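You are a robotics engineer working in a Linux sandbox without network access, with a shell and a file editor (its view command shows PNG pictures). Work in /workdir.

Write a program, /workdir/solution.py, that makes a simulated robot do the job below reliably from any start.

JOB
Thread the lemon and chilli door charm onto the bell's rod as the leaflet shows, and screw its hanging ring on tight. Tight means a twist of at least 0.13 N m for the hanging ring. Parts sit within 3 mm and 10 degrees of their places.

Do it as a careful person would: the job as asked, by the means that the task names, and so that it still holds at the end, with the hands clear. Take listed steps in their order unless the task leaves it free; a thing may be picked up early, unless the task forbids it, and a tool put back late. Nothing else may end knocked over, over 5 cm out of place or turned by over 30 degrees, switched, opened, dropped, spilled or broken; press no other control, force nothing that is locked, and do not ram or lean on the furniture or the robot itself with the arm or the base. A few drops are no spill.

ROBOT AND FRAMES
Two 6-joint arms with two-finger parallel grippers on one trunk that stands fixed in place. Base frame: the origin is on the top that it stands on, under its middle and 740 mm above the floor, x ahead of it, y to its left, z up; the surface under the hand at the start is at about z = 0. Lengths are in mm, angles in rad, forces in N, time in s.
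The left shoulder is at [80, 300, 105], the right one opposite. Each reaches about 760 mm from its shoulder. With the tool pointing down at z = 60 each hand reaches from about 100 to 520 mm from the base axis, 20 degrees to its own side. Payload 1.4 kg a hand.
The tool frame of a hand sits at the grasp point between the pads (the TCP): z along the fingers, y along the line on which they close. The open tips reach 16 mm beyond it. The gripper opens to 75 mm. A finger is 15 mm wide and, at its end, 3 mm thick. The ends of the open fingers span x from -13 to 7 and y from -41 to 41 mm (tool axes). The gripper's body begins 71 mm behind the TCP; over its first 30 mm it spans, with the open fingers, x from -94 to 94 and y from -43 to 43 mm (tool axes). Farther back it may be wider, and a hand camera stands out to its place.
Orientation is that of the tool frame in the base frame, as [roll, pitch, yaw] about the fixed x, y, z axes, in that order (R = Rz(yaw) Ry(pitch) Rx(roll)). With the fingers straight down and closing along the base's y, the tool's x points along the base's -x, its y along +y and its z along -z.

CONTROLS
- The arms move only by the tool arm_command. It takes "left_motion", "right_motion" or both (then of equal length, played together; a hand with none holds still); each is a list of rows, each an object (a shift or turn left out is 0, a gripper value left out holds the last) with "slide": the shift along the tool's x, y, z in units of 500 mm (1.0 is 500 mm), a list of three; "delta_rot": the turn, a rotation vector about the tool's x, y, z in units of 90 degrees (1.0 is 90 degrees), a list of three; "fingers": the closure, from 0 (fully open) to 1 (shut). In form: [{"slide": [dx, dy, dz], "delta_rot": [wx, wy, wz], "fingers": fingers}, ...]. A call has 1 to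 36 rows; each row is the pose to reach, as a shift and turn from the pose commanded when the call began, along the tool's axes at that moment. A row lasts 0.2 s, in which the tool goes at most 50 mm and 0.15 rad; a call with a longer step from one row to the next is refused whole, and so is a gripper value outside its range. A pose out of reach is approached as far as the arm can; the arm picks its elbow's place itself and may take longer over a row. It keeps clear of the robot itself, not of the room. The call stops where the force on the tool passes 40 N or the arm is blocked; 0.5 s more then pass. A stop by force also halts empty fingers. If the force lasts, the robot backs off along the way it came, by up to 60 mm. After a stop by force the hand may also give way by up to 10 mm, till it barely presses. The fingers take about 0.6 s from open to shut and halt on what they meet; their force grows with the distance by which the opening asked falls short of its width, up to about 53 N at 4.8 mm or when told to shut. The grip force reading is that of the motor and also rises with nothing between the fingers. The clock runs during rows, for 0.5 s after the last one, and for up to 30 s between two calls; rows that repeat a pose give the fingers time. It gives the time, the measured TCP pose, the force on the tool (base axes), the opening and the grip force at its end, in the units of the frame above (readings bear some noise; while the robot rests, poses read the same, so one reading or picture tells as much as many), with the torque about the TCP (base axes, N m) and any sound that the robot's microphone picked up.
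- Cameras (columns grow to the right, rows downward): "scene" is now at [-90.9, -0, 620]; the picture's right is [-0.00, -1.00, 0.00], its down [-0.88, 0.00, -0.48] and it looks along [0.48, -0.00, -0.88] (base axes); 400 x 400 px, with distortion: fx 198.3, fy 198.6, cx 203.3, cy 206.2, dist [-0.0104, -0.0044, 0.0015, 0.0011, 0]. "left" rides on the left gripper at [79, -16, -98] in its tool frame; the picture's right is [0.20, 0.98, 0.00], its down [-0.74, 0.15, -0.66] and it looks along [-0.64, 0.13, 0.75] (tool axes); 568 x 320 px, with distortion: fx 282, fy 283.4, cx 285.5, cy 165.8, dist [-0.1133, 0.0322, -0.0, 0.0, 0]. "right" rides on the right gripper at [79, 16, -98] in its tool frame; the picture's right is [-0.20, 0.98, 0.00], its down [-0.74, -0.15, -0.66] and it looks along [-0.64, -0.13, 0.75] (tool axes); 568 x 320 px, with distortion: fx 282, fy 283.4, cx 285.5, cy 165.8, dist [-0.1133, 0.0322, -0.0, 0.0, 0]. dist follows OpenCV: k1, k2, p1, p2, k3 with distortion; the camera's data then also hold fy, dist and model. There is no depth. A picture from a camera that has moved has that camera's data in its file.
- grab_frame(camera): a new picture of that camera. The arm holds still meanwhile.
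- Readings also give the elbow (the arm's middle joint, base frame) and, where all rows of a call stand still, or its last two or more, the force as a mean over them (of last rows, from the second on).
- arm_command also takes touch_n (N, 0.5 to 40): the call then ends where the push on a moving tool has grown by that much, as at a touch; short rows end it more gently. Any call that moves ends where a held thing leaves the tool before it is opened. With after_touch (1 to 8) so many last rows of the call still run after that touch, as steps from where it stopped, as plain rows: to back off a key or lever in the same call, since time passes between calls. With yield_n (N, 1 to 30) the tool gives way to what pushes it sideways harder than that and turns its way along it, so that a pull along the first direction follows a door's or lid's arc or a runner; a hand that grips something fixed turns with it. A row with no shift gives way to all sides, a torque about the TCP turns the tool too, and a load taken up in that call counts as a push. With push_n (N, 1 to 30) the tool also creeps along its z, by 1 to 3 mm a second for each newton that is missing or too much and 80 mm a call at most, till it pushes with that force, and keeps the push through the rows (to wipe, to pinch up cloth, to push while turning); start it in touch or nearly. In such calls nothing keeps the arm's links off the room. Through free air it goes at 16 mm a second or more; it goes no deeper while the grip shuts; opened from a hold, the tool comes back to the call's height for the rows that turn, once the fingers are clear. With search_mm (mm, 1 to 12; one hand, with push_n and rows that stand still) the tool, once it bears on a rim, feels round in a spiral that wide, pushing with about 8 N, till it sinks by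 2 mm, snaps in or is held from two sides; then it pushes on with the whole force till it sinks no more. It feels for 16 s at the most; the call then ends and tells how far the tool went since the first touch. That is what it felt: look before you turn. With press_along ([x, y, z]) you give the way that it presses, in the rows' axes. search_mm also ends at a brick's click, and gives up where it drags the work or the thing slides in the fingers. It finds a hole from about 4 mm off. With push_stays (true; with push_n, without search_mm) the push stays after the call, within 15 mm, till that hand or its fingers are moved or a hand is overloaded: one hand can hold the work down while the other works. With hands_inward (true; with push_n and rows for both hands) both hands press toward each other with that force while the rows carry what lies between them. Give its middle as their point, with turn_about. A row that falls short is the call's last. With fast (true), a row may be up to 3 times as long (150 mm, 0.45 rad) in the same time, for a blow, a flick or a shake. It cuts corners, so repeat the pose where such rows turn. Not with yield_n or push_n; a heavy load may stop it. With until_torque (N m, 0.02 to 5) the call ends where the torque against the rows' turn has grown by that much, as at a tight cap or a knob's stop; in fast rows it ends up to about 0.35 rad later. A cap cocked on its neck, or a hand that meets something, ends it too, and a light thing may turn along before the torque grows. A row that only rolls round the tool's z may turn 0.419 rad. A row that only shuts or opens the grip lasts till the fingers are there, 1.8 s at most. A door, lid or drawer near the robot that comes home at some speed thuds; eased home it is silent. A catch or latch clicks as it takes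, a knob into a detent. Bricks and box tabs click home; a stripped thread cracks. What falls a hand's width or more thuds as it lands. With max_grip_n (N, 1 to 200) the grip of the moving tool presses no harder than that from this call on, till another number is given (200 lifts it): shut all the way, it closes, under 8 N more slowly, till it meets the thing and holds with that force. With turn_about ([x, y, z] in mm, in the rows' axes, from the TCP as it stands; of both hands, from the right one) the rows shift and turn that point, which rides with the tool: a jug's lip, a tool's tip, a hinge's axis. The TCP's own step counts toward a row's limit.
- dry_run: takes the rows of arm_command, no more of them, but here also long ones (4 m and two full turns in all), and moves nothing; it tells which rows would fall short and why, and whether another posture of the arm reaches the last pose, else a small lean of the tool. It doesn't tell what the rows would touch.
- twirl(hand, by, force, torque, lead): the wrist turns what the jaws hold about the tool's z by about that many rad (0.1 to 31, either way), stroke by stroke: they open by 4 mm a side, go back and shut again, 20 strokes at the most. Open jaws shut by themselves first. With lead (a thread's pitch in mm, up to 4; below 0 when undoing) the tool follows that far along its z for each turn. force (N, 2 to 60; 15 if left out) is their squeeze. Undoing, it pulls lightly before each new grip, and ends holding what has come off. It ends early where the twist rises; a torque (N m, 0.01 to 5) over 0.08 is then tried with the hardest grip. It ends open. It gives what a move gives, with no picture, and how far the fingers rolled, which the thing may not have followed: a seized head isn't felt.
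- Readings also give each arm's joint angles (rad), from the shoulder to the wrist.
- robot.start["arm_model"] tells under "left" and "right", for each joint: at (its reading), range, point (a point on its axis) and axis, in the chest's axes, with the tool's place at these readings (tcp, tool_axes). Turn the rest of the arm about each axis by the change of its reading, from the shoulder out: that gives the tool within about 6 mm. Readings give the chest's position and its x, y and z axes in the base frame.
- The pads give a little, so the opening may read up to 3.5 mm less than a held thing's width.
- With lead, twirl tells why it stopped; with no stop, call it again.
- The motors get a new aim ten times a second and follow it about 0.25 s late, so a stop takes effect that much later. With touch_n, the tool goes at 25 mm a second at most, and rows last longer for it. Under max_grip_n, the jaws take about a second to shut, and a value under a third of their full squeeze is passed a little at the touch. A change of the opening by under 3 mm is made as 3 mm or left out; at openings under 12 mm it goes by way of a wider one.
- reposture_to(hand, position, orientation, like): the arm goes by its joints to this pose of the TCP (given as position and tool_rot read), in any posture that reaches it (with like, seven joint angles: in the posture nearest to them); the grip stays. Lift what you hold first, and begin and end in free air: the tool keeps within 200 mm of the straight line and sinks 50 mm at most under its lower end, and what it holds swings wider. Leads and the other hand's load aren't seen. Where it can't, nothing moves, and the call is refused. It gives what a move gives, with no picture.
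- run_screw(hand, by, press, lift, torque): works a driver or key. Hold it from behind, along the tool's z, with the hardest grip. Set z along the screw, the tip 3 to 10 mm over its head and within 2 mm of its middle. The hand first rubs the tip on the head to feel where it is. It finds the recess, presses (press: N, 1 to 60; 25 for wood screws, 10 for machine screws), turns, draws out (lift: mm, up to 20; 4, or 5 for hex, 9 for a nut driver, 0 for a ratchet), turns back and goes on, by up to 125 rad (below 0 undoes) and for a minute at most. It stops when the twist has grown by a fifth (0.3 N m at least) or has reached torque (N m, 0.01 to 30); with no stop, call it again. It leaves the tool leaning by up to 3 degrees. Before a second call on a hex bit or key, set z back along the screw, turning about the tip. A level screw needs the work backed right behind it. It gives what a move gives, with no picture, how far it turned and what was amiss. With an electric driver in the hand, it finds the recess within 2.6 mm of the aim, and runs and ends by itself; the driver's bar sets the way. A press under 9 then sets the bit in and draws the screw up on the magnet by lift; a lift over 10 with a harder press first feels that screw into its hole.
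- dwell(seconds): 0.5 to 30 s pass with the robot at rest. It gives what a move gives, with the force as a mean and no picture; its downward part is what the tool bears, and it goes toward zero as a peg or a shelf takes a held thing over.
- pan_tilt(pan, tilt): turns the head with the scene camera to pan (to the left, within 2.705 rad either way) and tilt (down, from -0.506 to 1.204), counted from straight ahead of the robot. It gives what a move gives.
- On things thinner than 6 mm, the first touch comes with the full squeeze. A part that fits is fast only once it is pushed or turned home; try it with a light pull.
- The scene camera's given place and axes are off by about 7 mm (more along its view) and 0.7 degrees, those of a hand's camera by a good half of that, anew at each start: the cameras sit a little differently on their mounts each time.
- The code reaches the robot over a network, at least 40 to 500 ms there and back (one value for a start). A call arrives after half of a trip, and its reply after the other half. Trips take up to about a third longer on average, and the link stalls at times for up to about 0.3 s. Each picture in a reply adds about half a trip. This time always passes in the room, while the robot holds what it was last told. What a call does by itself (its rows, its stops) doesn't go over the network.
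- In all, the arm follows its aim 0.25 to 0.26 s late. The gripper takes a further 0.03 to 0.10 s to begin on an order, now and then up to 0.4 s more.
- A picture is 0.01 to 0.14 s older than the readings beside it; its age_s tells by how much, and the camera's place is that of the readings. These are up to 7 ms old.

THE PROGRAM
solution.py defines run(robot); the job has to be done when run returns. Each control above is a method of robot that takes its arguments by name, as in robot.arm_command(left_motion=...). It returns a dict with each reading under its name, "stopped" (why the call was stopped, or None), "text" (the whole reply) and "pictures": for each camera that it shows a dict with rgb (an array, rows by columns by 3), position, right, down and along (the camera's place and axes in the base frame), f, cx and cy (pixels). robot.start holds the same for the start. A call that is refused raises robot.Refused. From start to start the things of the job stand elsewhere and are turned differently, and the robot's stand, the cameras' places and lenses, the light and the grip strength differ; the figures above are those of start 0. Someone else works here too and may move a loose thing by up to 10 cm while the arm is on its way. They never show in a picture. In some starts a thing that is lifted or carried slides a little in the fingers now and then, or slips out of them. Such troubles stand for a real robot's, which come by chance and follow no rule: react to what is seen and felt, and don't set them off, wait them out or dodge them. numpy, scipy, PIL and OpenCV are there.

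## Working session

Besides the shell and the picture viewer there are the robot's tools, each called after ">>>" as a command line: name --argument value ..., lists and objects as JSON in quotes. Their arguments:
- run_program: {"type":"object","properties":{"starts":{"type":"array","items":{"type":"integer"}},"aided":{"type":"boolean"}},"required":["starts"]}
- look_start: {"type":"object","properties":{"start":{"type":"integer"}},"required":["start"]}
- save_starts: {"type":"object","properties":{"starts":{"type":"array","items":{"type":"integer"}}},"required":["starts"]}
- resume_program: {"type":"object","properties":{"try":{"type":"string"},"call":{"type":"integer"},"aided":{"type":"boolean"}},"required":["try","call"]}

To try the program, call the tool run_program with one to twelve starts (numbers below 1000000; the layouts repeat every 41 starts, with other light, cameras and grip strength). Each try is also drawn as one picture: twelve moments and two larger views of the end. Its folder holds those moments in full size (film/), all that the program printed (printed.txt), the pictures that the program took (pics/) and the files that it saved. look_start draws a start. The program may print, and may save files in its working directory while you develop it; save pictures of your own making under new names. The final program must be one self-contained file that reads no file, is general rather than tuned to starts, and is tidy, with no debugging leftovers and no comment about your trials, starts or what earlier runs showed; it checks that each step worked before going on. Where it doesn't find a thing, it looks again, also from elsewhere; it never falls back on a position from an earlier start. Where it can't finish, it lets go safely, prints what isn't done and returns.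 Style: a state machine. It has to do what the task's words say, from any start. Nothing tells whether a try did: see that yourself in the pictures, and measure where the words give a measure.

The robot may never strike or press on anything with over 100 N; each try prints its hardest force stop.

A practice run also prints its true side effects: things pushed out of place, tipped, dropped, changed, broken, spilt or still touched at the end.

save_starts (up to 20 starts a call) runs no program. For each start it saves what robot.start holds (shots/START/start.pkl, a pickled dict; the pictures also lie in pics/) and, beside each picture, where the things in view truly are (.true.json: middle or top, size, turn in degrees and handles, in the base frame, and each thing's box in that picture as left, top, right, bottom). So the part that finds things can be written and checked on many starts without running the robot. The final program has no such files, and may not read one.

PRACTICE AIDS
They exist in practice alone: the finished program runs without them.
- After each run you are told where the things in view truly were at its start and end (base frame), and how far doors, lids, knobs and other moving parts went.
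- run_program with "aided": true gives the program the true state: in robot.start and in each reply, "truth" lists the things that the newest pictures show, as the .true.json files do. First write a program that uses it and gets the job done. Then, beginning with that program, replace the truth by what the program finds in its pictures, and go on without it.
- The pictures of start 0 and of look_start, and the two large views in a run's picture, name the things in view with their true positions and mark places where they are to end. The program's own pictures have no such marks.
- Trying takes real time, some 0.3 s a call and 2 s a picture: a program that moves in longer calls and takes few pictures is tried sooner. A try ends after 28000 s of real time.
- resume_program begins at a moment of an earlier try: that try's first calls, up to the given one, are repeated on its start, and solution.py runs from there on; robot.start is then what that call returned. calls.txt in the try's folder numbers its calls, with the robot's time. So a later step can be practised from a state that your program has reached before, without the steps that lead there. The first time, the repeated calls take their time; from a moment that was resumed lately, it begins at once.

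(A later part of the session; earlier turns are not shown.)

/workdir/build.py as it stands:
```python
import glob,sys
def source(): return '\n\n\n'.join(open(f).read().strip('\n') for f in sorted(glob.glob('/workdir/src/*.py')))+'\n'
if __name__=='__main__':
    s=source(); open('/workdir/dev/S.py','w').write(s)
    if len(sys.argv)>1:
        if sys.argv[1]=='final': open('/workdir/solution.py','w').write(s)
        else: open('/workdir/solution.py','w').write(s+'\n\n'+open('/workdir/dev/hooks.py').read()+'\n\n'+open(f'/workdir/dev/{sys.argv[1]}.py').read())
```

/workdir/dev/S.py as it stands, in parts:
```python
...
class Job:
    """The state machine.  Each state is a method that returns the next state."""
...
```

```bash
cd /workdir && cat src/80_plan.py
```

```text
# ------------------------------------------------------------------------------ planning grasps

# Ways to hold a part: the tool's pose in the part's frame, the part's width there, and a cost.
Grips = namedtuple("Grips", "tool width cost")
# A free way to a part: the tool's poses from above down to it, the opening, and how cramped it is.
Reach = namedtuple("Reach", "arm frame way width opening cost", defaults=[0.0])
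# A free way down the rod: the part's pose over its top, and how far it can be lowered from there.
Descent = namedtuple("Descent", "merit top depth")

PAD = np.array([0.5, 0, 10.0])        # the spot of the fingertips that meets a small part
HOVER = 62.0                          # how high over a part the hand starts down to it
TIP_GAP = 8.0                         # how high over the rod's tip a part is lined up
MOST_FALL = 58.0                      # how far a part may slide down the rod by itself
LEEWAY = 0.035                        # how far plans keep from the joints' limits
MAKESHIFT = 3.0                       # a grip of this cost serves only to move a part on the table
LET_GO = 12.0                         # how much wider than a threaded part the fingers open


def grips_for(kind):
    deep = np.array([-2.0, 0, 4]) if kind is LEMON else PAD

    def across(point, spin, tilts, width, cost=0.0, lean=0.0, pad=deep):
        tilt = np.arange(*tilts, 5 if cost < MAKESHIFT else 10) * DEG
        R = rot(Z, spin * DEG) @ rot(X, lean * DEG) @ tool_axes(0, tilt)
        rows.extend((T, width, cost) for T in pose(R, point - turned(R, pad)))

    rows = []
    if kind is RING:
        for lean in (0, -20, 20, -40, 40):
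            across(EYE_MIDDLE, 90, (35, 150), 29.8, abs(lean) / 25, lean)
        for off in (-24, -12, 12, 24):
            across(EYE_MIDDLE, 90 + off, (35, 115), 5.6 + 24.2 * np.cos(off * DEG), abs(off) / 12)
        for off, lean in itertools.product(range(-72, 73, 12), range(-24, 25, 12)):
            for tilts in (40, 171), (-170, -39):
                across(-1 * Z, 90 + off, tilts, 14.9, MAKESHIFT + abs(lean) / 12, lean)
        for side, off in itertools.product((-90, 90), (0, -15, 15)):
            across(EYE_MIDDLE - 6.5 * rot(Y, off * DEG)[:, 2], 90, (10, 171), 42.4,
                   MAKESHIFT + 0.5 + abs(off) / 15, side + off)
    elif kind is LEMON:
        across(0 * Z, 90, (-80, 101), 45.0)
        for lean, width in [(20, 46.0), (45, 48.5), (70, 50.0), (90, 50.0)]:
            across(0 * Z, 90, (30, 151), width, MAKESHIFT + np.sin(2 * lean * DEG), lean)
        for lean in range(-30, 31, 10):
            across(0 * Z, 90, (-80, 101), 45 + abs(lean) / 20, MAKESHIFT + 1.5, lean, PAD)
    elif kind is BEAD:
        across(0 * Z, 90, (-80, 101), 23.0)
        across(0 * Z, 90, (90, 91), 16.0, MAKESHIFT, 90)
    else:
        for spin in (0, 180):
            across(0.35 * Y, spin, (-25, 50), 16.6)
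            for k in range(2, 7):
                bend = heading(POD[k + 1] - POD[k - 1]) / DEG
                for lean in (-12, 0, 12) if k % 2 else range(0, 360, 12):
                    across(POD[k, :3], spin + bend, (-20, 45), 2 * POD[k, 3],
                           MAKESHIFT + abs(POD[k, 0]) / 30, lean)
    return Grips(*map(np.array, zip(*rows)))


def ease(arm, q, least=LEEWAY):
    """A merit from 0 down for keeping off the joints' limits; hopeless where too near."""
    leeway = arm.leeway(q)
    stretch = ramp(norm(place(arm.reading(q)) - arm.point[1]), 420, 650)
    return np.where(leeway > least, -2 * ramp(leeway, 0.25, LEEWAY) ** 2 - stretch, -np.inf)


def uprightness(tools):
    """A merit from 0 down for how the tool is turned at the table; hopeless where too flat."""
    merit = -3 * np.abs(tools[..., 2, 1]) - 2 * ramp(tools[..., 2, 2], -0.9, -0.7)
    steep = (tools[..., 2, 2] < -0.6) & (np.abs(tools[..., 2, 1]) < 0.6) & (tools[..., 2, 0] < 0.7)
    return np.where(steep, merit, -np.inf)


def best_first(merit, most):
    """The indices of the most promising entries of an array, the best first."""
    order = np.argsort(-merit, axis=None)[:most]
    return [np.unravel_index(k, merit.shape) for k in order if np.isfinite(merit.flat[k])]


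def plan_nudge(room, part, turn):
    """An arm, and the way on which its shut fingers push a threaded chilli round by one end."""
    def spun(angles):
        return about(place(room.rod), rot(Z, np.sign(turn) * angles))

    end, aside, tilt, roll = grid(range(3), *(np.arange(*span) * DEG for span in
                                              [(-75, 76, 15), (50, 111, 10), (-90, 91, 45)]))
    points = mapped(part.pose, np.array([POD[8], POD[7], STEM[1]])[end, :3])
    R = tool_axes(heading(place(room.rod) - points) + aside, tilt) @ rot(Z, roll)
    tools = pose(R, points - turned(R, 12 * Z))
    angles = np.r_[np.linspace(-12 * DEG, abs(turn), 6), abs(turn) - 10 * DEG]
    best = -np.inf, None, None
    for arm in room.arms:
        merit = ease(arm, arm.solve(spun(angles - 8 * DEG)[:, None] @ tools)).min(axis=0)
        for (k,) in best_first(merit, 200):
            behind = spun(np.arange(-45, 1) * DEG) @ tools[k]
            touch = np.argmax(ball_gap(moved_balls(behind, hand_balls(arm.side, 0)),
                                       part.balls()) < 0)
            arc = spun(angles) @ behind[touch]
            way = np.array([arc[0] @ pose(p=-45 * Z), *arc, arc[-1] @ pose(p=-45 * Z)])
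            q = arm.solve(way)
            spare = room.spare(arm, q, 0, [part]).min()
            value = min(spare, 5) + ease(arm, q).min()
            if touch > 0 and spare > 0 and value > best[0]:
                best = value, arm, way
    if best[1] is None:
        raise Setback(f"the {part.kind.name} can't be reached on the rod")
    return best[1:]


class Planner:
    """Finds ways to bring one step's part onto the rod.  The idle arm is taken to be parked."""

    def __init__(self, room, step):
        self.room, self.step, self.kind = room, step, step.kind
        self.grips = grips_for(step.kind)
        self.rests = step.kind.rests[[0, 2] if step.kind.round else [0]]    # for laying it down
        self.slack = 0.0              # how far the margins are narrowed, for want of room
        self.failures = []            # the reaches on which a part could not be picked up
        self.onward = {arm: np.array([self.descent(arm, tool, width).merit if cost < MAKESHIFT
                                      else -np.inf for tool, width, cost in zip(*self.grips)])
                       for arm in room.arms}

    def gap(self, arm, tools, width, part=None, carried=None):
        """The room to spare round the arm; carried is the part's pose in the tool frame."""
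        carried = None if carried is None else moved_balls(carried, self.kind.balls)
        return self.room.spare(arm, arm.solve(tools), width, [part], carried, self.slack)

    def tip_in_sight(self, arm, tools):
        """A merit from 0 down for how well the hand's camera sees the rod's tip past the parts."""
        gap = sight_gap(place(tools @ arm.lens), mapped(self.room.rod, (ROD_TOP - 4) * Z),
                        np.vstack([part.balls() for part in self.room.threaded]))
        return np.where(gap > 0.5, -2 * ramp(gap, 4, 0.5), -np.inf)

    def descent(self, arm, grip, width, leeway=LEEWAY):
        """The best way down the rod with a grip; the ring's eye had best end as it is drawn."""
        step = self.step
        yaws = np.arange(24) * 15 * DEG if step.yaw is None else np.array([step.yaw])
        top = ROD_TOP + TIP_GAP + self.kind.half
        full = top - step.seat
        depths = np.linspace(0, full, int(full / 12) + 2)
        tops = self.room.on_rod(top, yaws + step.drift)
        tools = shifted((tops @ grip)[:, None], -depths[:, None] * Z)
        q = arm.solve(tools)
        along = np.minimum.accumulate(ease(arm, q, leeway), axis=1) - 1.2 * np.abs(q[:, :1, 5])
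        if self.kind is RING:
            as_drawn = (np.abs(np.sin(yaws)) < 0.1) & (arm.leeway(q).min(axis=1) > 0.12)
            along += self.tip_in_sight(arm, tools[:, :1]) - 2.5 * ~as_drawn[:, None]
        needed = np.argmax(full - depths <= (0 if self.kind is RING else MOST_FALL))
        best = Descent(-np.inf, None, 0.0)
        for (k,) in best_first(along[:, needed], 3):
            free = np.isfinite(along[k]) & (self.gap(arm, tools[k], width + LET_GO) > 0)
            last = np.argmin(np.r_[free, False]) - 1
            merit = along[k, last] - (full - depths[last]) / 30
            if last >= needed and merit > best.merit:
                best = Descent(merit, tops[k], depths[last])
        return best

    def regrip(self, part):
        """A way to take a part that is stuck on the rod and bring it to its seat; else None."""
        yaws = self.room.yaw_of(part.pose) + np.arange(24 if self.kind.round else 1) * 15 * DEG
        heights = [ROD_TOP + TIP_GAP + self.kind.half, part.pose[2, 3], self.step.seat]
        frames = np.array([self.room.on_rod(heights, yaw) for yaw in yaws])
        tools = frames[:, None] @ self.grips.tool[:, None]
        merit = np.array([ease(arm, arm.solve(tools)).min(axis=-1) - self.grips.cost
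                          for arm in self.room.arms])
        for a, f, g in best_first(merit, 60):
            arm, way, width = self.room.arms[a], tools[f, g], self.grips.width[g]
            if self.gap(arm, straight_line(way[0], way[2], 12, 1), width + LET_GO, part).min() > 0:
                return Reach(arm, frames[f, 1], way, width, width + LET_GO)
        return None

    def way_down(self, arm, part, frame, tool, width):
        """A free way to the part as it would lie at frame; None if there is none."""
        own = moved_balls(frame, self.kind.balls)
        goals = shifted(tool, np.arange(5)[:, None] * unit(Z - tool[2, 1] * tool[:3, 1]))
        free = self.gap(arm, goals, width + 5, part) > 0
        if free.any():
            free &= self.gap(arm, goals, width, part) > 0
            fingers = moved_balls(goals, hand_balls(arm.side, width + 3))
            free &= ball_gap(fingers, own) > -0.3 - 1.5 * self.slack
        if not free.any():
            return None
        options = [(lift / 4 + (16 - spare) / 8, lift, spare) for spare in (16, 10, 6) for lift
                   in np.flatnonzero(free & (self.gap(arm, goals, width + spare + 3, part) > 0))]
        cost, lift, spare = min(options + [(4.0, np.argmax(free), 5)])
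        goal, opening = goals[lift], min(width + spare, FULL_OPENING)
        near, carried = shifted(goal, 16 * Z), inverse(goal) @ frame
        snug = min(0, self.room.gap(own[None] + [0, 0, 8, 0], skip=[part])[0] - 3)
        outward = unit((place(goal) - arm.point[0]) * [1, 1, 0])
        for turn, way in itertools.product(np.array([0, 15, 30]) * DEG, range(3)):
            R = axes(goal) @ rot(Y, turn)
            way_up = [-R[:, 2] / max(-R[2, 2], 0.7), Z, Z + 0.6 * outward][way]
            above = pose(R, place(near) + (HOVER - 16) * way_up)
            path = np.concatenate([straight_line(goal, near, 8.1, 1),
                                   straight_line(near, above, 15, 0.15)])
            if (arm.leeway(arm.solve(path)).min() > 0.03
                    and self.gap(arm, path, opening + 3 * (spare > 5), part).min() > 0
                    and self.gap(arm, path[1:], width, part, carried).min() > snug):
                return Reach(arm, frame, [above, near, goal], width, opening, cost)
        return None

    def low_merit(self, arm, tools):
        """A merit for tool poses at the table, as far as the arm alone decides."""
        merit = uprightness(tools)
        steep = np.isfinite(merit)
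        merit[steep] += ease(arm, arm.solve(tools[steep]))
        return merit

    def failures_at(self, part):
        return [reach for reach in self.failures if norm(place(reach.frame - part.pose)) < 15]

    def picks(self, part, bonus, most, slack=0.0):
        """Free ways to a part with their merits, the best first; ways like failed ones lose."""
        T = part.pose
        if self.kind.round:
            T = pose(rot(Z, heading(T[:3, 2]) + np.pi / 2) @ rot(X, angle_between(Z, T[:3, 2])),
                     place(T))
        frames = T @ look_alikes(self.kind, 24)
        tools = frames[:, None] @ self.grips.tool
        merit = np.array([self.low_merit(arm, tools) + bonus[arm] - self.grips.cost
                          for arm in self.room.arms])
        for reach in self.failures_at(part):
            turn = norm(step_between(reach.way[-1], tools)[..., 3:])
            merit[self.room.arms.index(reach.arm)] -= 1 + 2 * ramp(turn, 0.8, 0)
        found, self.slack = [], slack
        for a, f, g in best_first(merit, int(1500 * (1 + slack))):
            arm, width = self.room.arms[a], self.grips.width[g]
            reach = self.way_down(arm, part, frames[f], tools[f, g], width)
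            if reach:
                found.append((merit[a, f, g] - reach.cost, reach))
                if len(found) == most:
                    break
        self.slack = 0.0
        return sorted(found, key=lambda pick: -pick[0])

    def pick_for_rod(self, part):
        """The best way to take a part so that it can go straight onto the rod, with its merit."""
        return (self.picks(part, self.onward, 8) + [(-np.inf, None)])[0]

    def rest_places(self, part):
        """Poses on the open table from which a part may go on to the rod: frames and merits."""
        spots = self.room.open_spots(part, 62 if self.kind in CHILLIES else 48)
        turns = pose(rot(Z, np.arange(24) * 15 * DEG))[:, None] @ self.rests
        poses = shifted(turns.reshape(-1, 4, 4)[None], spots[:, None]).reshape(-1, 4, 4)
        frames = poses[:, None] @ look_alikes(self.kind, 2)
        ways = [(arm, g, onward[g]) for arm, onward in self.onward.items()
                for g in np.flatnonzero(np.isfinite(onward) & (self.grips.cost == 0))]
        merit = np.array([self.low_merit(arm, frames @ self.grips.tool[g]) + onward
                          for arm, g, onward in ways]).reshape(len(ways), *frames.shape[:2])
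        checked = {}

        def leads_on(k):
            if k not in checked:
                checked[k] = any(self.way_down(ways[w][0], part, frames[k, f],
                                               frames[k, f] @ self.grips.tool[ways[w][1]],
                                               self.grips.width[ways[w][1]])
                                 for w, f in best_first(merit[:, k], 1))
            return checked[k]

        return frames, merit.max(axis=(0, 2), initial=-np.inf), leads_on

    def set_down(self, arm, part, grip, width, places):
        """The best way to lay the held part down in one of the places, with its merit."""
        frames, onward, leads_on = places
        merit, hopeful = np.full(frames.shape[:2], -np.inf), np.isfinite(onward)
        way = norm(place(frames[hopeful]) - place(part.pose))
        merit[hopeful] = (self.low_merit(arm, frames[hopeful] @ grip) + onward[hopeful, None]
                          - way / 800)
        for k in best_first(merit, 40):
            reach = leads_on(k[0]) and self.way_down(arm, part, frames[k], frames[k] @ grip, width)
            if reach:
                return merit[k] - reach.cost, reach
        return -np.inf, None

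    def picks_for_table(self, part, slack):
        """Ways to take a part so that it can be laid down better, the best first."""
        places, options = self.rest_places(part), []
        rests = (self.rests[:, None] @ look_alikes(self.kind, 2)).reshape(-1, 1, 4, 4)
        at_rest = uprightness(rests @ self.grips.tool).max(axis=0, initial=-8)
        for merit, reach in self.picks(part, dict.fromkeys(self.room.arms, at_rest), 40, slack):
            grip = inverse(reach.frame) @ reach.way[-1]
            merit += max(self.set_down(reach.arm, part, grip, reach.width, places)[0], -25)
            options.append((merit, reach))
        return sorted(options, key=lambda option: -option[0])

    def picks_for_passing(self, part, slack):
        """Ways to take a chilli that lies rolled over so that the other hand can right it.

        The fingers take one end, best by two flat sides, and have their narrow edge to the rest.
        """
        if abs(part.roll()) < 60 * DEG:
            return []
        tools = self.grips.tool
        by_end = mapped(tools, PAD)[:, 0] * np.sign(tools[:, 0, 0]) < -15
        roll = np.abs(np.arctan2(tools[:, 1, 2], -tools[:, 2, 2]))
        firmness = self.grips.width / 2 - 5 * np.abs(np.sin(2 * roll))
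        bonus = np.where(by_end & (roll > 65 * DEG), firmness, -np.inf)
        return self.picks(part, dict.fromkeys(self.room.arms, bonus), 10, slack)

    def passing(self, giver, rng, count=3000):
        """How the other hand takes a held chilli right side up.

        Returns the giver's way, from where it holds the chilli out, and the taker's reach.
        """
        room, grips, taker = self.room, self.grips, self.room.other(giver)
        hands = moved_balls(giver.grasp @ grips.tool, hand_balls(taker.side, giver.width))
        between = ball_gap(hands, hand_balls(giver.side, giver.width)) - ARM_MARGIN
        useful = np.flatnonzero((uprightness(grips.tool) > -0.5) & (between > 3))
        spots = rng.uniform([100, -150, 100], [420, 150, 330], (count, 3))
        aside, tilt, roll = rng.uniform([-1, 0.6, -2], [1, 2, 2], (count, 3)).T
        R = tool_axes(heading(spots - giver.point[0]) + aside, tilt) @ rot(Z, roll)
        offers, back = pose(R, spots), pose(p=np.outer([0, -30, -60], Z))
        given = offers[:, None] @ back
        taken = ((offers @ giver.grasp)[:, None] @ grips.tool[useful])[:, :, None] @ back
        q_given, q_taken = giver.solve(given), taker.solve(taken)
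        merit = ease(giver, q_given).min(axis=-1) - spots[:, 2] / 100
        merit = merit[:, None] + ease(taker, q_taken).min(axis=-1) + between[useful] / 8
        for k, g in best_first(merit, 600):
            width = grips.width[useful[g]]
            apart = ball_gap(arm_balls(taker, q_taken[k, g], width, as_read=True),
                             arm_balls(giver, q_given[k], giver.width, as_read=True)[0])
            if (apart.min() > ARM_MARGIN + 2
                    and room.clearance(giver, q_given[k], taker.parked).min() > TRAVEL_MARGIN
                    and room.clearance(taker, q_taken[k, g], giver.parked).min() > TRAVEL_MARGIN):
                return given[k], Reach(taker, offers[k] @ giver.grasp, taken[k, g, ::-1], width,
                                       width + 24)
        raise Setback(f"the {self.kind.name} can't be passed to the other hand")
```

```bash
cd /workdir && ls dev/*.py | tr '\n' ' ' && cat mk.sh && cat dev/hooks.py && ls runs/069_start622/pics | grep png | tr '\n' ' '
```

```text
dev/S.py dev/cal.py dev/cal2.py dev/cal3.py dev/col.py dev/d.py dev/drag.py dev/drag2.py dev/e1.py dev/e2.py dev/e3.py dev/e4.py dev/e60.py dev/e61.py dev/e62.py dev/ed.py dev/ends.py dev/hooks.py dev/j.py dev/jr.py dev/k1.py dev/kin.py dev/leaf.py dev/lg.py dev/lib.py dev/mont.py dev/ringyaw.py dev/sm.py dev/stk.py dev/t1.py dev/t10.py dev/t11.py dev/t12.py dev/t13.py dev/t14.py dev/t15.py dev/t16.py dev/t2.py dev/t20.py dev/t21.py dev/t22.py dev/t23.py dev/t24.py dev/t25.py dev/t26.py dev/t27.py dev/t28.py dev/t29.py dev/t3.py dev/t30.py dev/t31.py dev/t32.py dev/t33.py dev/t34.py dev/t35.py dev/t36.py dev/t37.py dev/t38.py dev/t39.py dev/t4.py dev/t40.py dev/t41.py dev/t42.py dev/t43.py dev/t44.py dev/t5.py dev/t50.py dev/t51.py dev/t52.py dev/t53.py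 dev/t54.py dev/t55.py dev/t56.py dev/t6.py dev/t7.py dev/t8.py dev/t9.py dev/tab.py dev/tr.py dev/u1.py dev/u10.py dev/u11.py dev/u12.py dev/u13.py dev/u14.py dev/u2.py dev/u3.py dev/u4.py dev/u5.py dev/u6.py dev/u7.py dev/u8.py dev/u9.py dev/views.py dev/w1.py dev/w10.py dev/w2.py dev/w3.py dev/w4.py dev/w5.py dev/w6.py dev/w7.py dev/w8.py dev/w9.py dev/why.py dev/x_drop.py dev/x_inject.py dev/x_ring.py dev/y1.py dev/y2.py dev/y3.py #!/bin/sh
# dev build; optional argument: the RESUME tuple
cd /workdir; { echo "RESUME=${1:-None}"; tail -n +2 dev/j.py; } > dev/jr.py; python build.py jr; python -c "import solution"
import re, pickle, time, traceback, sys
np.set_printoptions(precision=2, suppress=True, linewidth=170)
import builtins
def print(*a,**k):
    with open('dev.txt','a') as f: builtins.print(*a,file=f)
    if a and re.match('The charm|calls|Traceback',str(a[0])): builtins.print(*a)
class Recorder:
    def __init__(s, robot): s._r=robot; s.start=robot.start; s.Refused=robot.Refused; s.log=[]; s.truth={}; s.t=0; s.base=0; s.last=[]; s.reply={}; s.see(robot.start)
    def see(s, r):
        s.t=r.get('t',s.t)
        if r.get('truth'): s.last=r['truth']
    def __getattr__(s, n):
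        f=getattr(s._r,n)
        def g(**k):
            r=f(**k); s.log.append((n,k,{a:b for a,b in r.items() if a not in('text',) or n!='arm_command' or r.get('stopped') or 'sound' in b or 'heard' in b})); s.see(r); s.reply=r
            if re.search('thud|crack|click|heard|sound',r.get('text','')): print('   HEARD',len(s.log)+s.base,re.findall('.{0,40}(?:thud|crack|click|heard|sound).{0,40}',r['text'])[:1])
            return r
        return g
    def th(s,name): return [t for t in s.last if t['name']==name]
    def ths(s,*names): return ' | '.join(f"{t['name'].split()[-1]} {t['centre']} y{t['yaw']} t{t['tilt']}" for n in names for t in s.th(n))
    def save(s):
        for n,k,x in s.log:
            for p in (x.get('pictures') or {}).values():
                if n=='grab_frame' and p['rgb'].ndim==3: p['rgb']=cv2.imencode('.jpg',p['rgb'],[cv2.IMWRITE_JPEG_QUALITY,98,cv2.IMWRITE_JPEG_SAMPLING_FACTOR,cv2.IMWRITE_JPEG_SAMPLING_FACTOR_444])[1]
            if n!='grab_frame': x.pop('pictures',None)
        pickle.dump(dict(start=s.start,log=s.log),open('log.pkl','wb'))
def recorded(f):
    def run(robot):
        r=Recorder(robot); t=time.time()
        try: f(r)
        except Exception: print(traceback.format_exc()[-1500:])
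        finally: r.save(); print('calls',len(r.log),'t',r.t,'real',round(time.time()-t),'cpu',round(time.process_time()))
    return run
NAMES={'coal bead':'coal bead','lemon':'resin lemon','green chilli':'resin chilli','red chilli':'resin chilli','hanging ring':'hanging ring'}
CENTRE={'coal bead':[0,0,0],'lemon':[0,0,0],'green chilli':[3.6,2.,0],'red chilli':[3.6,2.,0],'hanging ring':[0,0,14.6]}
def versus(robot,kind,T):
    c=mapped(T,CENTRE[kind.name]); ts=robot.th(NAMES[kind.name]) if hasattr(robot,'last') else []
    if not ts: return f'{kind.name[:5]} {c.round(0)} ?'
    t=min(ts,key=lambda t:norm(c-t['centre'])); s=f"{kind.name[:5]} {c.round(0)} err {(c-t['centre']).round(1)} tilt {angle_between(T[:3,2],Z)/DEG:.0f}/{t['tilt']}"
    return s+('' if kind.round else f" yaw {wrap(heading(T[:3,0])-t['yaw']*DEG)/DEG:.0f}")
def azt(T): return f"az{wrap(heading(T[:3,1])-np.pi/2)/DEG:.0f} t{np.arctan2(-T[2,0],-T[2,2])/DEG:.0f} r{np.arcsin(T[2,1])/DEG:.0f}"
def snapshot(rig,tag,extra=None):
    P=lambda p:(p.kind.name,p.pose,p.score); room=rig.room
    d=dict(extra=extra,start=rig.first,gains=rig.gains,room={k:getattr(room,k) for k in('block','rod','board','tray','leaflet','seen')},loose=[P(p) for p in room.loose],threaded=[P(p) for p in room.threaded],
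           arms=[dict(cal=a.calibration,load=a.load and P(a.load),**{k:getattr(a,k) for k in('aim','read','q','width','grasp','held_width','way_out')}) for a in rig.arms])
    pickle.dump(d,open(f'state_{tag}.pkl','wb'))
def restore(robot,f,base=0):
    d=pickle.load(open(f,'rb')); robot.start=d['start']; robot.base=base; rig=Rig(robot); rig.first=d['start']; rig.extra=d.get('extra'); K={k.name:k for k in KINDS}; P=lambda p:Part(K[p[0]],p[1],p[2])
    vars(rig.room).update(d['room']); rig.room.loose=[P(p) for p in d['loose']]; rig.room.threaded=[P(p) for p in d['threaded']]
    for a,s in zip(rig.arms,d['arms']): a.set_calibration(s.pop('cal')); l=s.pop('load'); a.load=l and P(l); vars(a).update(s)
    rig.room.choose_parking()
    return rig
def quick(robot,k):
    rig=Rig(robot); rig.first=robot.start; room=rig.room; import json,glob
    T={t['name']:t for f in glob.glob(f'/workdir/shots/{k}/pics/*.true.json') for t in json.load(open(f))['things']}
    F=lambda n:pose(rot(Z,T[n]['yaw']*DEG),[*T[n]['centre'][:2],0])
    room.block=room.rod=F('threading block'); room.board=F('lemon board'); room.tray=F('chilli tray'); room.leaflet=F('charm leaflet')
    for a,c in zip(rig.arms,pickle.load(open(f'/workdir/dev/cal_start{k}.pkl','rb'))): a.set_calibration(c)
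    return rig
def draw(view,items,at=None,r=None,px=400,gam=.8):
    im=(255*np.clip(view.image*.6,0,1)**gam).astype(np.uint8); im[view.hidden>0]=im[view.hidden>0]*[1,.8,1]
    c=view.pixels(np.array(at,float)); rr=r*view.scale(np.array(at,float)); k=px/(2*rr); o=c-rr
    im=cv2.warpAffine(im,np.array([[k,0,(.5-o[0])*k-.5],[0,k,(.5-o[1])*k-.5]]),(px,px),flags=cv2.INTER_CUBIC)
    for shapes,T in items:
        for sh in shapes:
            p,u,n=view.outline(sh,T)
            if not len(p): continue
            m,c=view.edges(u,n,sh.colour,2)
            for a,cc,mm in zip((u-o+.5)*k-.5,c,m): cv2.circle(im,tuple(int(v) for v in np.rint(a*4)),3,(0,255,255) if cc>.25 and abs(mm)<1.2 else (255,0,255),-1,cv2.LINE_AA,2)
    return np.ascontiguousarray(im[::-1,::-1,::-1])
SHEET=[]
def sheet(ims,label='',cols=6):
    for im in ims: cv2.putText(im,f'{len(SHEET)} {label}',(3,13),0,.45,(0,0,255),1); SHEET.append(im)
    o=SHEET+[SHEET[0]*0]*(-len(SHEET)%cols)
    for j in range(0,len(o),24): cv2.imwrite(f'sheet{j//24}.png',np.vstack([np.hstack(o[i:i+cols]) for i in range(j,min(j+24,len(o)),cols)]))
def watch(cls,name,after):
    f=getattr(cls,name)
    def g(s,*a,**k):
        try: r=f(s,*a,**k)
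        except Setback as e:
            try: after(s,None,*a,**k)
            except Exception: pass
            raise
        after(s,r,*a,**k); return r
    setattr(cls,name,g)
_fit=fit; LASTFIT=[]
def fit(bodies,views,*a): LASTFIT[:]=[*views,*bodies]; return _fit(bodies,views,*a)
def _sight(s,r,arm,*a):
    own,side,part,rod=LASTFIT; tip=mapped(rod.pose,ROD_TOP*Z); k=arm.load.kind
    print('   sight',f'{part.support:.2f} {rod.support:.2f}',part.matched.round(),rod.matched.round(),'miss',(mapped(part.pose,-k.half*Z)-tip).round(1),'lean',(part.pose[:2,2]/DEG).round(1),'tip',tip.round(1))
    if r is None or min(part.support,rod.support)<.7: sheet([draw(v,[(b.shapes,b.pose) for b in(part,rod)],(tip+place(part.pose))/2,55 if k in(GREEN,RED) else 45,280) for v in(own,side)],k.name[:5])
watch(Hands,'sight_on_rod',_sight)
_hb=Hands.held_body; HB=[]
def held_body(s,*a): HB.append(_hb(s,*a)); return HB[-1]
Hands.held_body=held_body
_mg=Hands.measure_grasp
def measure_grasp(s,arm):
    HB.clear(); r=_mg(s,arm); m=max(b.support for b in HB)
    if m<.62: print('   grasp support',arm.load.kind.name,round(m,2))
    return r
Hands.measure_grasp=measure_grasp
000_left.png 000_right.png 000_scene.png 001_scene.png 005_scene.png 006_left.png 010_left.png 013_left.png 015_left.png 018_left.png 021_left.png 025_left.png 028_left.png 031_right.png 035_right.png 038_right.png 040_right.png 044_right.png 047_right.png 050_right.png 054_left.png 057_left.png 059_left.png 063_left.png 068_left.png 071_left.png 076_left.png 077_right.png 079_left.png 080_right.png 089_left.png 092_left.png 095_left.png 100_left.png 105_left.png 109_left.png 113_left.png 114_right.png 117_left.png 118_right.png 126_left.png 130_right.png 132_right.png 135_right.png 139_right.png 145_right.png 148_right.png 154_right.png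 156_right.png 160_right.png 165_right.png 168_right.png 173_right.png 177_right.png 180_right.png 186_right.png 189_right.png 194_right.png 195_left.png 197_right.png 198_left.png 200_right.png 201_left.png 209_right.png 211_right.png 214_right.png 219_right.png 224_right.png 226_right.png 232_right.png 234_right.png 237_right.png 243_right.png 246_right.png 249_right.png 250_left.png 253_right.png 254_left.png 261_right.png 264_right.png 267_right.png 272_left.png 278_left.png 280_left.png 284_left.png 285_right.png 287_left.png 288_right.png 296_left.png 299_right.png 302_right.png 307_right.png 311_right.png 314_right.png 322_left.png 325_left.png 329_left.png 334_left.png 337_left.png 342_left.png 345_left.png 349_left.png 355_left.png 357_left.png 361_left.png 362_right.png 364_left.png 365_right.png 373_left.png 376_right.png 379_right.png 384_right.png 389_right.png 393_right.png 398_right.png 400_right.png 403_right.png 408_right.png 412_right.png 417_right.png 419_right.png 422_right.png 427_right.png 429_right.png 434_right.png 435_left.png 437_right.png 438_left.png 445_right.png 449_left.png 451_left.png 456_left.png 461_left.png 463_left.png 468_left.png 470_left.png 474_left.png 478_left.png 481_left.png 486_left.png 488_left.png 492_left.png 497_left.png 499_left.png 505_left.png 507_left.png 509_left.png 513_left.png 518_left.png 520_left.png 525_left.png 528_left.png 533_left.png 538_left.png 540_left.png 545_left.png 547_left.png 551_left.png 555_left.png 557_left.png 563_left.png 565_left.png 570_left.png 575_left.png 577_left.png 582_left.png 584_left.png 586_left.png 590_left.png 596_left.png 598_left.png 603_left.png 605_left.png 609_left.png 614_left.png 616_left.png 621_left.png 623_left.png 628_left.png 633_left.png 635_left.png 640_left.png 642_left.png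 647_left.png 652_left.png 654_left.png 660_left.png 662_left.png 666_left.png 671_left.png 673_left.png 678_left.png 680_left.png 682_left.png 684_left.png 686_left.png 690_left.png 696_left.png 698_left.png 703_left.png 705_left.png 709_left.png 713_left.png 715_left.png 720_left.png 722_left.png 726_left.png 732_left.png 734_left.png 739_left.png 742_left.png 744_left.png 748_left.png 752_left.png 754_left.png 759_left.png 761_left.png 766_left.png 772_left.png 774_left.png 779_left.png 781_left.png 785_left.png 790_left.png 792_left.png 797_left.png 799_left.png 803_left.png 807_left.png 809_left.png 815_left.png 817_left.png 821_left.png 826_left.png 828_left.png 833_left.png 835_left.png 837_left.png 840_left.png 844_left.png 849_left.png 852_left.png 857_left.png 859_left.png 863_left.png 868_left.png 870_left.png 875_left.png 877_left.png 882_left.png 886_left.png 888_left.png 893_left.png 896_left.png 901_left.png 906_left.png 908_left.png 
```

```bash
cd /workdir && cat dev/mont.py; cat dev/j.py; cat > dev/m2.py <<'E'
import sys,glob,cv2,numpy as np,os
d,a,b=sys.argv[1],int(sys.argv[2]),int(sys.argv[3]); sc=float(sys.argv[4]) if len(sys.argv)>4 else .55
fs=[f for f in sorted(glob.glob(f'{d}/pics/*_*.png')) if a<=int(os.path.basename(f).split('_')[0])<=b and 'scene' not in f]
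ims=[]
for f in fs:
    im=cv2.resize(cv2.imread(f)[::-1,::-1],None,fx=sc,fy=sc,interpolation=cv2.INTER_AREA); cv2.putText(im,os.path.basename(f)[:5],(3,14),0,.5,(0,0,255),1); ims.append(im)
c=int(1600/ims[0].shape[1]); ims+=[ims[0]*0]*(-len(ims)%c)
cv2.imwrite('dev/m.png',np.vstack([np.hstack(ims[i:i+c]) for i in range(0,len(ims),c)]))
E
python dev/m2.py runs/069_start622 449 560
```

```text
import pickle,cv2,numpy as np,sys,json
ims=[]
for s in range(20):
    d=pickle.load(open(f'shots/{s}/start.pkl','rb'))
    im=d['pictures']['scene']['rgb'][50:270,80:320]
    ims.append(cv2.resize(im,None,fx=2.5,fy=2.5,interpolation=cv2.INTER_CUBIC)[:,:,::-1].copy())
    cv2.putText(ims[-1],str(s),(5,20),0,0.7,(0,0,255),2)
for k in range(0,18,6):
    cv2.imwrite(f'dev/m{k}.png',np.vstack([np.hstack(ims[k:k+3]),np.hstack(ims[k+3:k+6])]))
for s in range(20):
    t=json.load(open(f'shots/{s}/pics/000_scene.true.json'))
    print(s)
    for th in t['things']: print('   ',th['name'],th['centre'],th['size'],th['yaw'],th['tilt'])
RESUME=None   # (try, tag, call)
import os
def _log(job,name):
    f=getattr(Job,name)
    def g(s):
        R=s.rig.robot; t,c=R.t,time.process_time()
        try: r=f(s)
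        except Setback as e:
            if name=='find': snapshot(s.rig,len(R.log)+R.base,dict(state='FIND',arm=s.reach and s.reach.arm.name,**{k:getattr(s,k) for k in('count','facing','tight','last_seen')}))
            print(f'{R.t:5.0f} #{len(R.log)+R.base} {name} FAILED',*[f'{a.name[0]} w{a.width} F{a.force} q{a.q}' for a in s.rig.arms if s.rig.stop and a.name in s.rig.stop],{k:v for k,v in R.reply.items() if 'sound' in k or 'heard' in k} or ''); raise
        room=s.room; x=''
        if name=='calibrate': x=f'{place(room.block)} '+' '.join(str((a.calibration[:6]/DEG).round(1)) for a in room.arms)+f' board {room.board is not None and place(room.board).round()} tray {room.tray is not None and place(room.tray).round()} leaf {place(room.leaflet).round()}'
        if name=='find': q=s.reach; x=f'{versus(R,s.part.kind,s.part.pose)} {s.part.score:.2f} {q.arm.name} {azt(q.way[-1])} w{q.width:.0f}+{q.opening-q.width:.0f}'
        if name in('check_grasp','pass_over'): a=s.reach.arm; x=f'w {a.width} {versus(R,s.part.kind,a.tool()@a.grasp)}'
        if name=='line_up' and r is State.THREAD: x=f'{azt(s.reach.arm.tool())} depth {s.descent.depth:.0f}'
        if name=='check': p=room.threaded[-1]; x=f'{versus(R,p.kind,p.pose)} {p.score:.2f} z {p.pose[2,3]:.1f} yaw {room.yaw_of(p.pose)/DEG:.1f} {R.ths("bell rod")}'
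        print(f'{R.t:5.0f} #{len(R.log)+R.base} {name} [{R.t-t:.0f}s cpu {time.process_time()-c:.0f}] {x}')
        if name in('calibrate','check','run_down','tighten','lay_down','find'):
            tag=len(R.log)+R.base; snapshot(s.rig,tag,dict(state='FIND' if name=='find' else r.name,arm=s.reach and s.reach.arm.name,**{k:getattr(s,k) for k in('count','facing','tight','last_seen')}))
        return r
    setattr(Job,name,g)
for _s in State:
    if _s is not State.DONE: _log(Job,_s.name.lower())
def _ring(s,r):
    R=s.rig.robot; t=(R.th('hanging ring') or [None])[0]; C=sorted(R.th('resin chilli'),key=lambda t:-t['centre'][2]); B=(R.th('bell rod') or [None])[0]
    print(f'   ring {s.ring.pose[2,3]-6.5:.1f} gap {s.gap_below():.1f} yaw {heading(s.ring.pose[:3,0])/DEG:.0f} xy {place(s.ring.pose)[:2].round(1)} chilli {heading(s.chilli.pose[:3,0])/DEG:.0f} turn {r and round(r/DEG)} {SC[-2:]}',*(['|',t['foot_top_z'][0],t['yaw'],t['tilt'],[int(c['yaw']) for c in C],B and B['yaw']] if t else []))
watch(Screwing,'sight',_ring)
watch(Screwing,'stroke',lambda s,r,*a:print(f'   = stroke {np.round(a,2)} twist {r and round(r[0],2)} w {WID}',WID.clear() or ''))
WID=[]; watch(Screwing,'sweep',lambda s,r,*a:WID.extend(([] if WID else [f'az{(s.azimuth-s.middle)/DEG:.0f}'])+[s.arm.width]))
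def _stack(s,r,*a):
    R=s.rig.robot; C=sorted(R.th('resin chilli'),key=lambda t:t['centre'][2]); b=heading(s.room.block[:3,0])/DEG
    print('   stack',[round(wrap(s.room.yaw_of(p.pose)-st.yaw)/DEG) for st,p in r or []],SC[-5:],'true',[round(wrap((c['yaw']+2-b)*DEG-st.yaw)/DEG) for c,st in zip([c for c in C if c['centre'][2]>120],STEPS[2:7])],R.ths('hanging ring'))
watch(Scout,'inspect_chillies',_stack)
watch(Hands,'nudge',lambda s,r,arm,way:print('   nudge',arm.name,azt(way[3]),mapped(way[3],12*Z).round()))
_fr=find_on_rod
def find_on_rod(views,room,kind,heights,yaws):
    p=_fr(views,room,kind,heights,yaws)
    if len(heights)>1 or p is None or p.score<.42: sheet([draw(view,[(kind.shapes,p.pose)] if p else [],mapped(room.rod,heights[0]*Z),62,280) for view in views],f'{kind.name[:5]} {p and round(p.score,2)}')
    SC.append(p and round(float(p.score),2))
    return p
SC=[]
_bf=best_fit
def best_fit(kind,guesses,views,*a):
    p=_bf(kind,guesses,views,*a)
    if len(views)>1 and (kind is RING or p.score<.75 or p.roll()): sheet([draw(v,[(kind.shapes,p.pose)],p.balls()[:,:3].mean(0),55 if kind in CHILLIES else 40,280) for v in views[-2:]],f'insp {p.score:.2f}')
    return p
@recorded
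def run(robot):
    if not RESUME: job=Job(robot); job.rig.first=robot.start; exec(open('/workdir/dev/x.py').read() if os.path.exists('/workdir/dev/x.py') else '',dict(globals(),job=job)); return job.run()
    rig=restore(robot,f'/workdir/runs/{RESUME[0]}/state_{RESUME[1]}.pkl',RESUME[2]); job=Job(robot); job.rig=rig; job.room=rig.room; job.scout=Scout(rig); job.hands=Hands(rig,job.scout)
    d=dict(rig.extra or {}); d.update(RESUME[3] if len(RESUME)>3 else {}); first=State[d.pop('state')]; a=d.pop('arm'); job.reach=a and Reach(rig.arms[a=='right'],None,None,None,None); vars(job).update(d)
    if first in(State.TIGHTEN,State.SQUARE_UP): job.screwing=Screwing(rig); rig.withdraw(job.screwing.arm); job.screwing.sight()
    job.survey=lambda:first
    if os.path.exists('/workdir/dev/x.py'): exec(open('/workdir/dev/x.py').read(),dict(globals(),job=job))
    job.run()
```

View /workdir/dev/m.png

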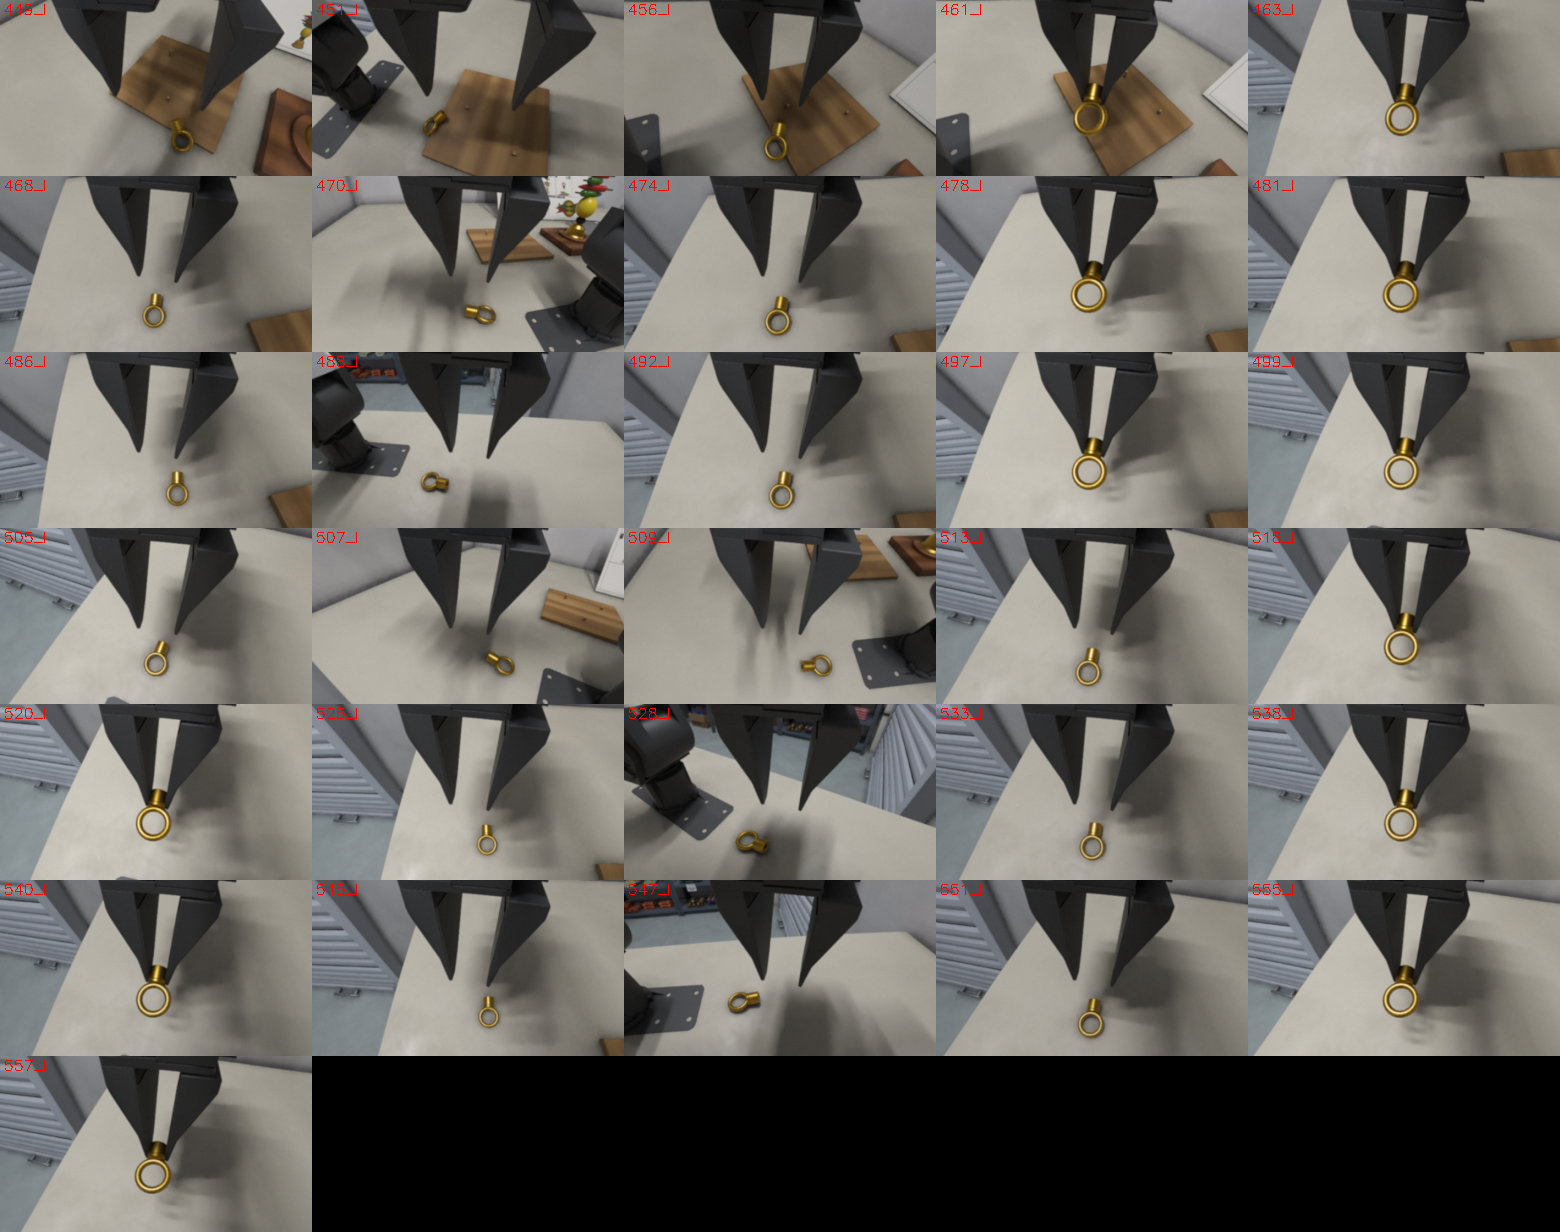

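```bash
cd /workdir && cat > dev/x.py <<'E'
Job.MOST_SETBACKS=5
E
./mk.sh; ls -d runs/*start* | awk -F'start' '{ if ($2 % 41 == 7) print }'
```

```text
runs/032_start130
runs/035_start171
runs/036_start212
runs/048_start335
runs/053_start417
runs/062_start540
runs/067_start581
runs/068_start581
runs/069_start622
```

>>> run_program --starts '[622]' --aided true

```text
start 622: the program ran to its end; ended at 1486 s after 698 calls; force stops 0; side effects: none; picture: runs/070_start622/film.png
truly, at the start (base frame, mm): coal bead middle [264.0, 326.0, 18.0], turned 103.0 degrees; resin lemon middle [292.0, 421.0, 35.0], turned 61.0 degrees; resin chilli middle [242.0, -58.0, 11.0], turned -84.0 degrees; resin chilli middle [371.0, -59.0, 11.0], turned -95.0 degrees; resin chilli middle [281.0, -61.0, 11.0], turned 86.0 degrees; resin chilli middle [328.0, -59.0, 11.0], turned -86.0 degrees; resin chilli middle [410.0, -61.0, 11.0], turned 94.0 degrees; hanging ring middle [213.0, 300.0, 13.0], turned -50.0 degrees; lemon board middle [296.0, 340.0, 12.0], turned -90.0 degrees; bell rod middle [286.0, 140.0, 114.0], turned -90.0 degrees; threading block middle [286.0, 140.0, 14.0], turned -90.0 degrees; chilli tray middle [326.0, -60.0, 6.0], turned -90.0 degrees; charm leaflet middle [566.0, 79.0, 133.0], turned -90.0 degrees
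truly, at the end (base frame, mm): coal bead middle [286.0, 139.0, 68.0], turned 122.0 degrees; resin lemon middle [287.0, 140.0, 101.0], turned -38.0 degrees; resin chilli middle [288.0, 136.0, 189.0], turned -97.0 degrees; resin chilli middle [285.0, 143.0, 175.0], turned 95.0 degrees; resin chilli middle [290.0, 137.0, 161.0], turned -77.0 degrees; resin chilli middle [286.0, 144.0, 147.0], turned 78.0 degrees; resin chilli middle [289.0, 136.0, 133.0], turned -91.0 degrees; hanging ring middle [287.0, 139.0, 217.0], turned 90.0 degrees; lemon board middle [296.0, 340.0, 12.0], turned -90.0 degrees; bell rod middle [287.0, 139.0, 114.0], turned -92.0 degrees; threading block middle [286.0, 140.0, 14.0], turned -90.0 degrees
The charm is threaded and its ring is tight.
calls 698 t 1486.1 real 1720 cpu 69
```

```bash
cd /workdir && grep -v "^   " runs/070_start622/dev.txt | cut -c1-190 | tail -32; grep calibrate runs/070_start622/dev.txt; ls runs/070_start622/state*; cat dev/y3.py | head -40
```

```text
  701 #272 check_grasp [0s cpu 0] w 16.2 red c [370. -61.  70.] err [-0.8 -1.1  0.3] tilt 2/1 yaw 1
  718 #278 lay_down [17s cpu 0] 
  729 #283 find [12s cpu 1] red c [ 384. -244.    8.] err [-1.2 -1.6  0.5] tilt 0/0 yaw 2 0.90 right az-74 t40 r-0 w17+16
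  748 #290 pick [19s cpu 0] 
  748 #291 check_grasp [0s cpu 0] w 16.3 red c [ 371. -207.   68.] err [-1.6 -0.  -1. ] tilt 2/0 yaw 1
  781 #308 line_up [32s cpu 1] az100 t40 r0 depth 48
  788 #312 thread [7s cpu 0] 
  802 #316 check [14s cpu 1] red c [285. 142. 177.] err [ 0.8 -1.4  1.7] tilt 0/0 yaw 1 0.87 z 176.7 yaw -170.1 rod [286.0, 140.0, 114.0] y-90.0 t0
  815 #320 find [12s cpu 1] green [241. -59.  12.] err [-1.1  0.1  0.5] tilt 0/0 yaw 1 0.78 right az97 t40 r0 w17+16
  833 #327 pick [18s cpu 0] 
  833 #328 check_grasp [0s cpu 0] w 16.1 green [246. -99.  71.] err [-0.9 -2.5 -0.2] tilt 2/1 yaw 1
  854 #340 line_up [21s cpu 1] az85 t41 r-2 depth 34
  860 #344 thread [6s cpu 0] 
  869 #347 check [9s cpu 0] green [289. 135. 191.] err [ 0.8 -2.1  2.4] tilt 0/0 yaw 1 0.85 z 191.4 yaw -3.6 rod [286.0, 140.0, 114.0] y-90.0 t0
  893 #357 find [24s cpu 5] hangi [212. 301.  12.] err [-1.2  0.7 -0.6] tilt 118/119 yaw 3 0.71 left az54 t28 r4 w15+16
  920 #365 pick [27s cpu 0] 
  920 #366 check_grasp [0s cpu 0] w 13.4 hangi [197. 279.  73.] err [-0.6  0.4  0.1] tilt 117/118 yaw 0
  941 #372 lay_down [22s cpu 0] 
  965 #378 find [24s cpu 1] hangi [156. -40.   6.] err [-1.5 -1.2  0.2] tilt 100/100 yaw 0 0.89 right az25 t-16 r-1 w30+16
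  986 #386 pick [21s cpu 0] 
  986 #387 check_grasp [0s cpu 0] w 27.1 hangi [153. -41.  67.] err [-2.8 -1.3  2.5] tilt 100/101 yaw -180
 1014 #404 line_up [28s cpu 1] az104 t87 r-19 depth 17
 1020 #408 thread [5s cpu 0] 
 1029 #411 check [10s cpu 0] hangi [288. 139. 221.] err [ 1.9 -0.8  0.3] tilt 0/0 yaw -179 0.99 z 206.7 yaw 106.7 rod [286.0, 140.0, 114.0] y-90.0 t0
 1041 #417 straighten [12s cpu 1] 
 1376 #630 run_down [334s cpu 8] 
 1415 #654 tighten [39s cpu 1] 
 1467 #690 square_up [52s cpu 1] 
 1482 #697 review [14s cpu 1] 
The charm is threaded and its ring is tight.
 1486 #698 clear [4s cpu 0] 
calls 698 t 1486.1 real 1720 cpu 69
   99 #37 calibrate [91s cpu 7] [286.18 139.65   0.  ] [ 0.1  0.1 -0.6 -2.9  0.7 -0.7] [ 0.3  0.   0.1 -1.2  1.2  2.3] board [296. 341.   0.] tray [328. -61.  -0.] leaf [567.  79.   0.]
runs/070_start622/state_101.pkl
runs/070_start622/state_109.pkl
runs/070_start622/state_122.pkl
runs/070_start622/state_127.pkl
runs/070_start622/state_155.pkl
runs/070_start622/state_161.pkl
runs/070_start622/state_175.pkl
runs/070_start622/state_179.pkl
runs/070_start622/state_207.pkl
runs/070_start622/state_212.pkl
runs/070_start622/state_226.pkl
runs/070_start622/state_230.pkl
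runs/070_start622/state_257.pkl
runs/070_start622/state_264.pkl
runs/070_start622/state_278.pkl
runs/070_start622/state_283.pkl
runs/070_start622/state_316.pkl
runs/070_start622/state_320.pkl
runs/070_start622/state_347.pkl
runs/070_start622/state_357.pkl
runs/070_start622/state_37.pkl
runs/070_start622/state_372.pkl
runs/070_start622/state_378.pkl
runs/070_start622/state_411.pkl
runs/070_start622/state_44.pkl
runs/070_start622/state_630.pkl
runs/070_start622/state_654.pkl
runs/070_start622/state_70.pkl
runs/070_start622/state_75.pkl
from d import *
import sys
from t10 import watchable
for k in map(int,sys.argv[1:]):
    rig=truth_room(k); room=rig.room
    room.loose=[p for p in room.loose if p.kind is RING]
    if not room.loose: print(k,'no ring'); continue
    part=room.loose[0]; part.pose=shifted(part.pose,np.clip(room.depth_of(part),-2,3.5)*Z)
    room.threaded=[Part(s.kind,room.on_rod(s.seat,(s.yaw or 0)+s.drift)) for s in STEPS[:-1]]
    P=Planner(room,STEPS[-1]); s=f'{k} {place(room.block)[:2].round()}'
    for it in range(3):
        m,r=P.pick_for_rod(part)
        if r and r.cost<3: break
        r2=next((x[1] for sl in Job.SLACKS for x in P.picks_for_table(part,sl)),None)
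        if r2 is None: r=None; break
        _,d=P.set_down(r2.arm,part,inverse(r2.frame)@r2.way[-1],r2.width,P.rest_places(part))
        if d is None: r=None; s+=' put away'; break
        part.pose=d.frame; part.pose=levelled(part); s+=' +'
    if r:
        g=inverse(r.frame)@r.way[-1]; d=P.descent(r.arm,g,r.width,.01)
        s+=f' m {m:.1f} cost {r.cost:.1f} {r.arm.name} pick {azt(r.way[-1])} rod {azt(d.top@g)} end {(room.yaw_of(d.top)-STEPS[-1].drift+.01)%np.pi/DEG-.6:.0f} {watchable(rig,r.arm,part,g,d,r.width)}'
    print(s,flush=True)
```

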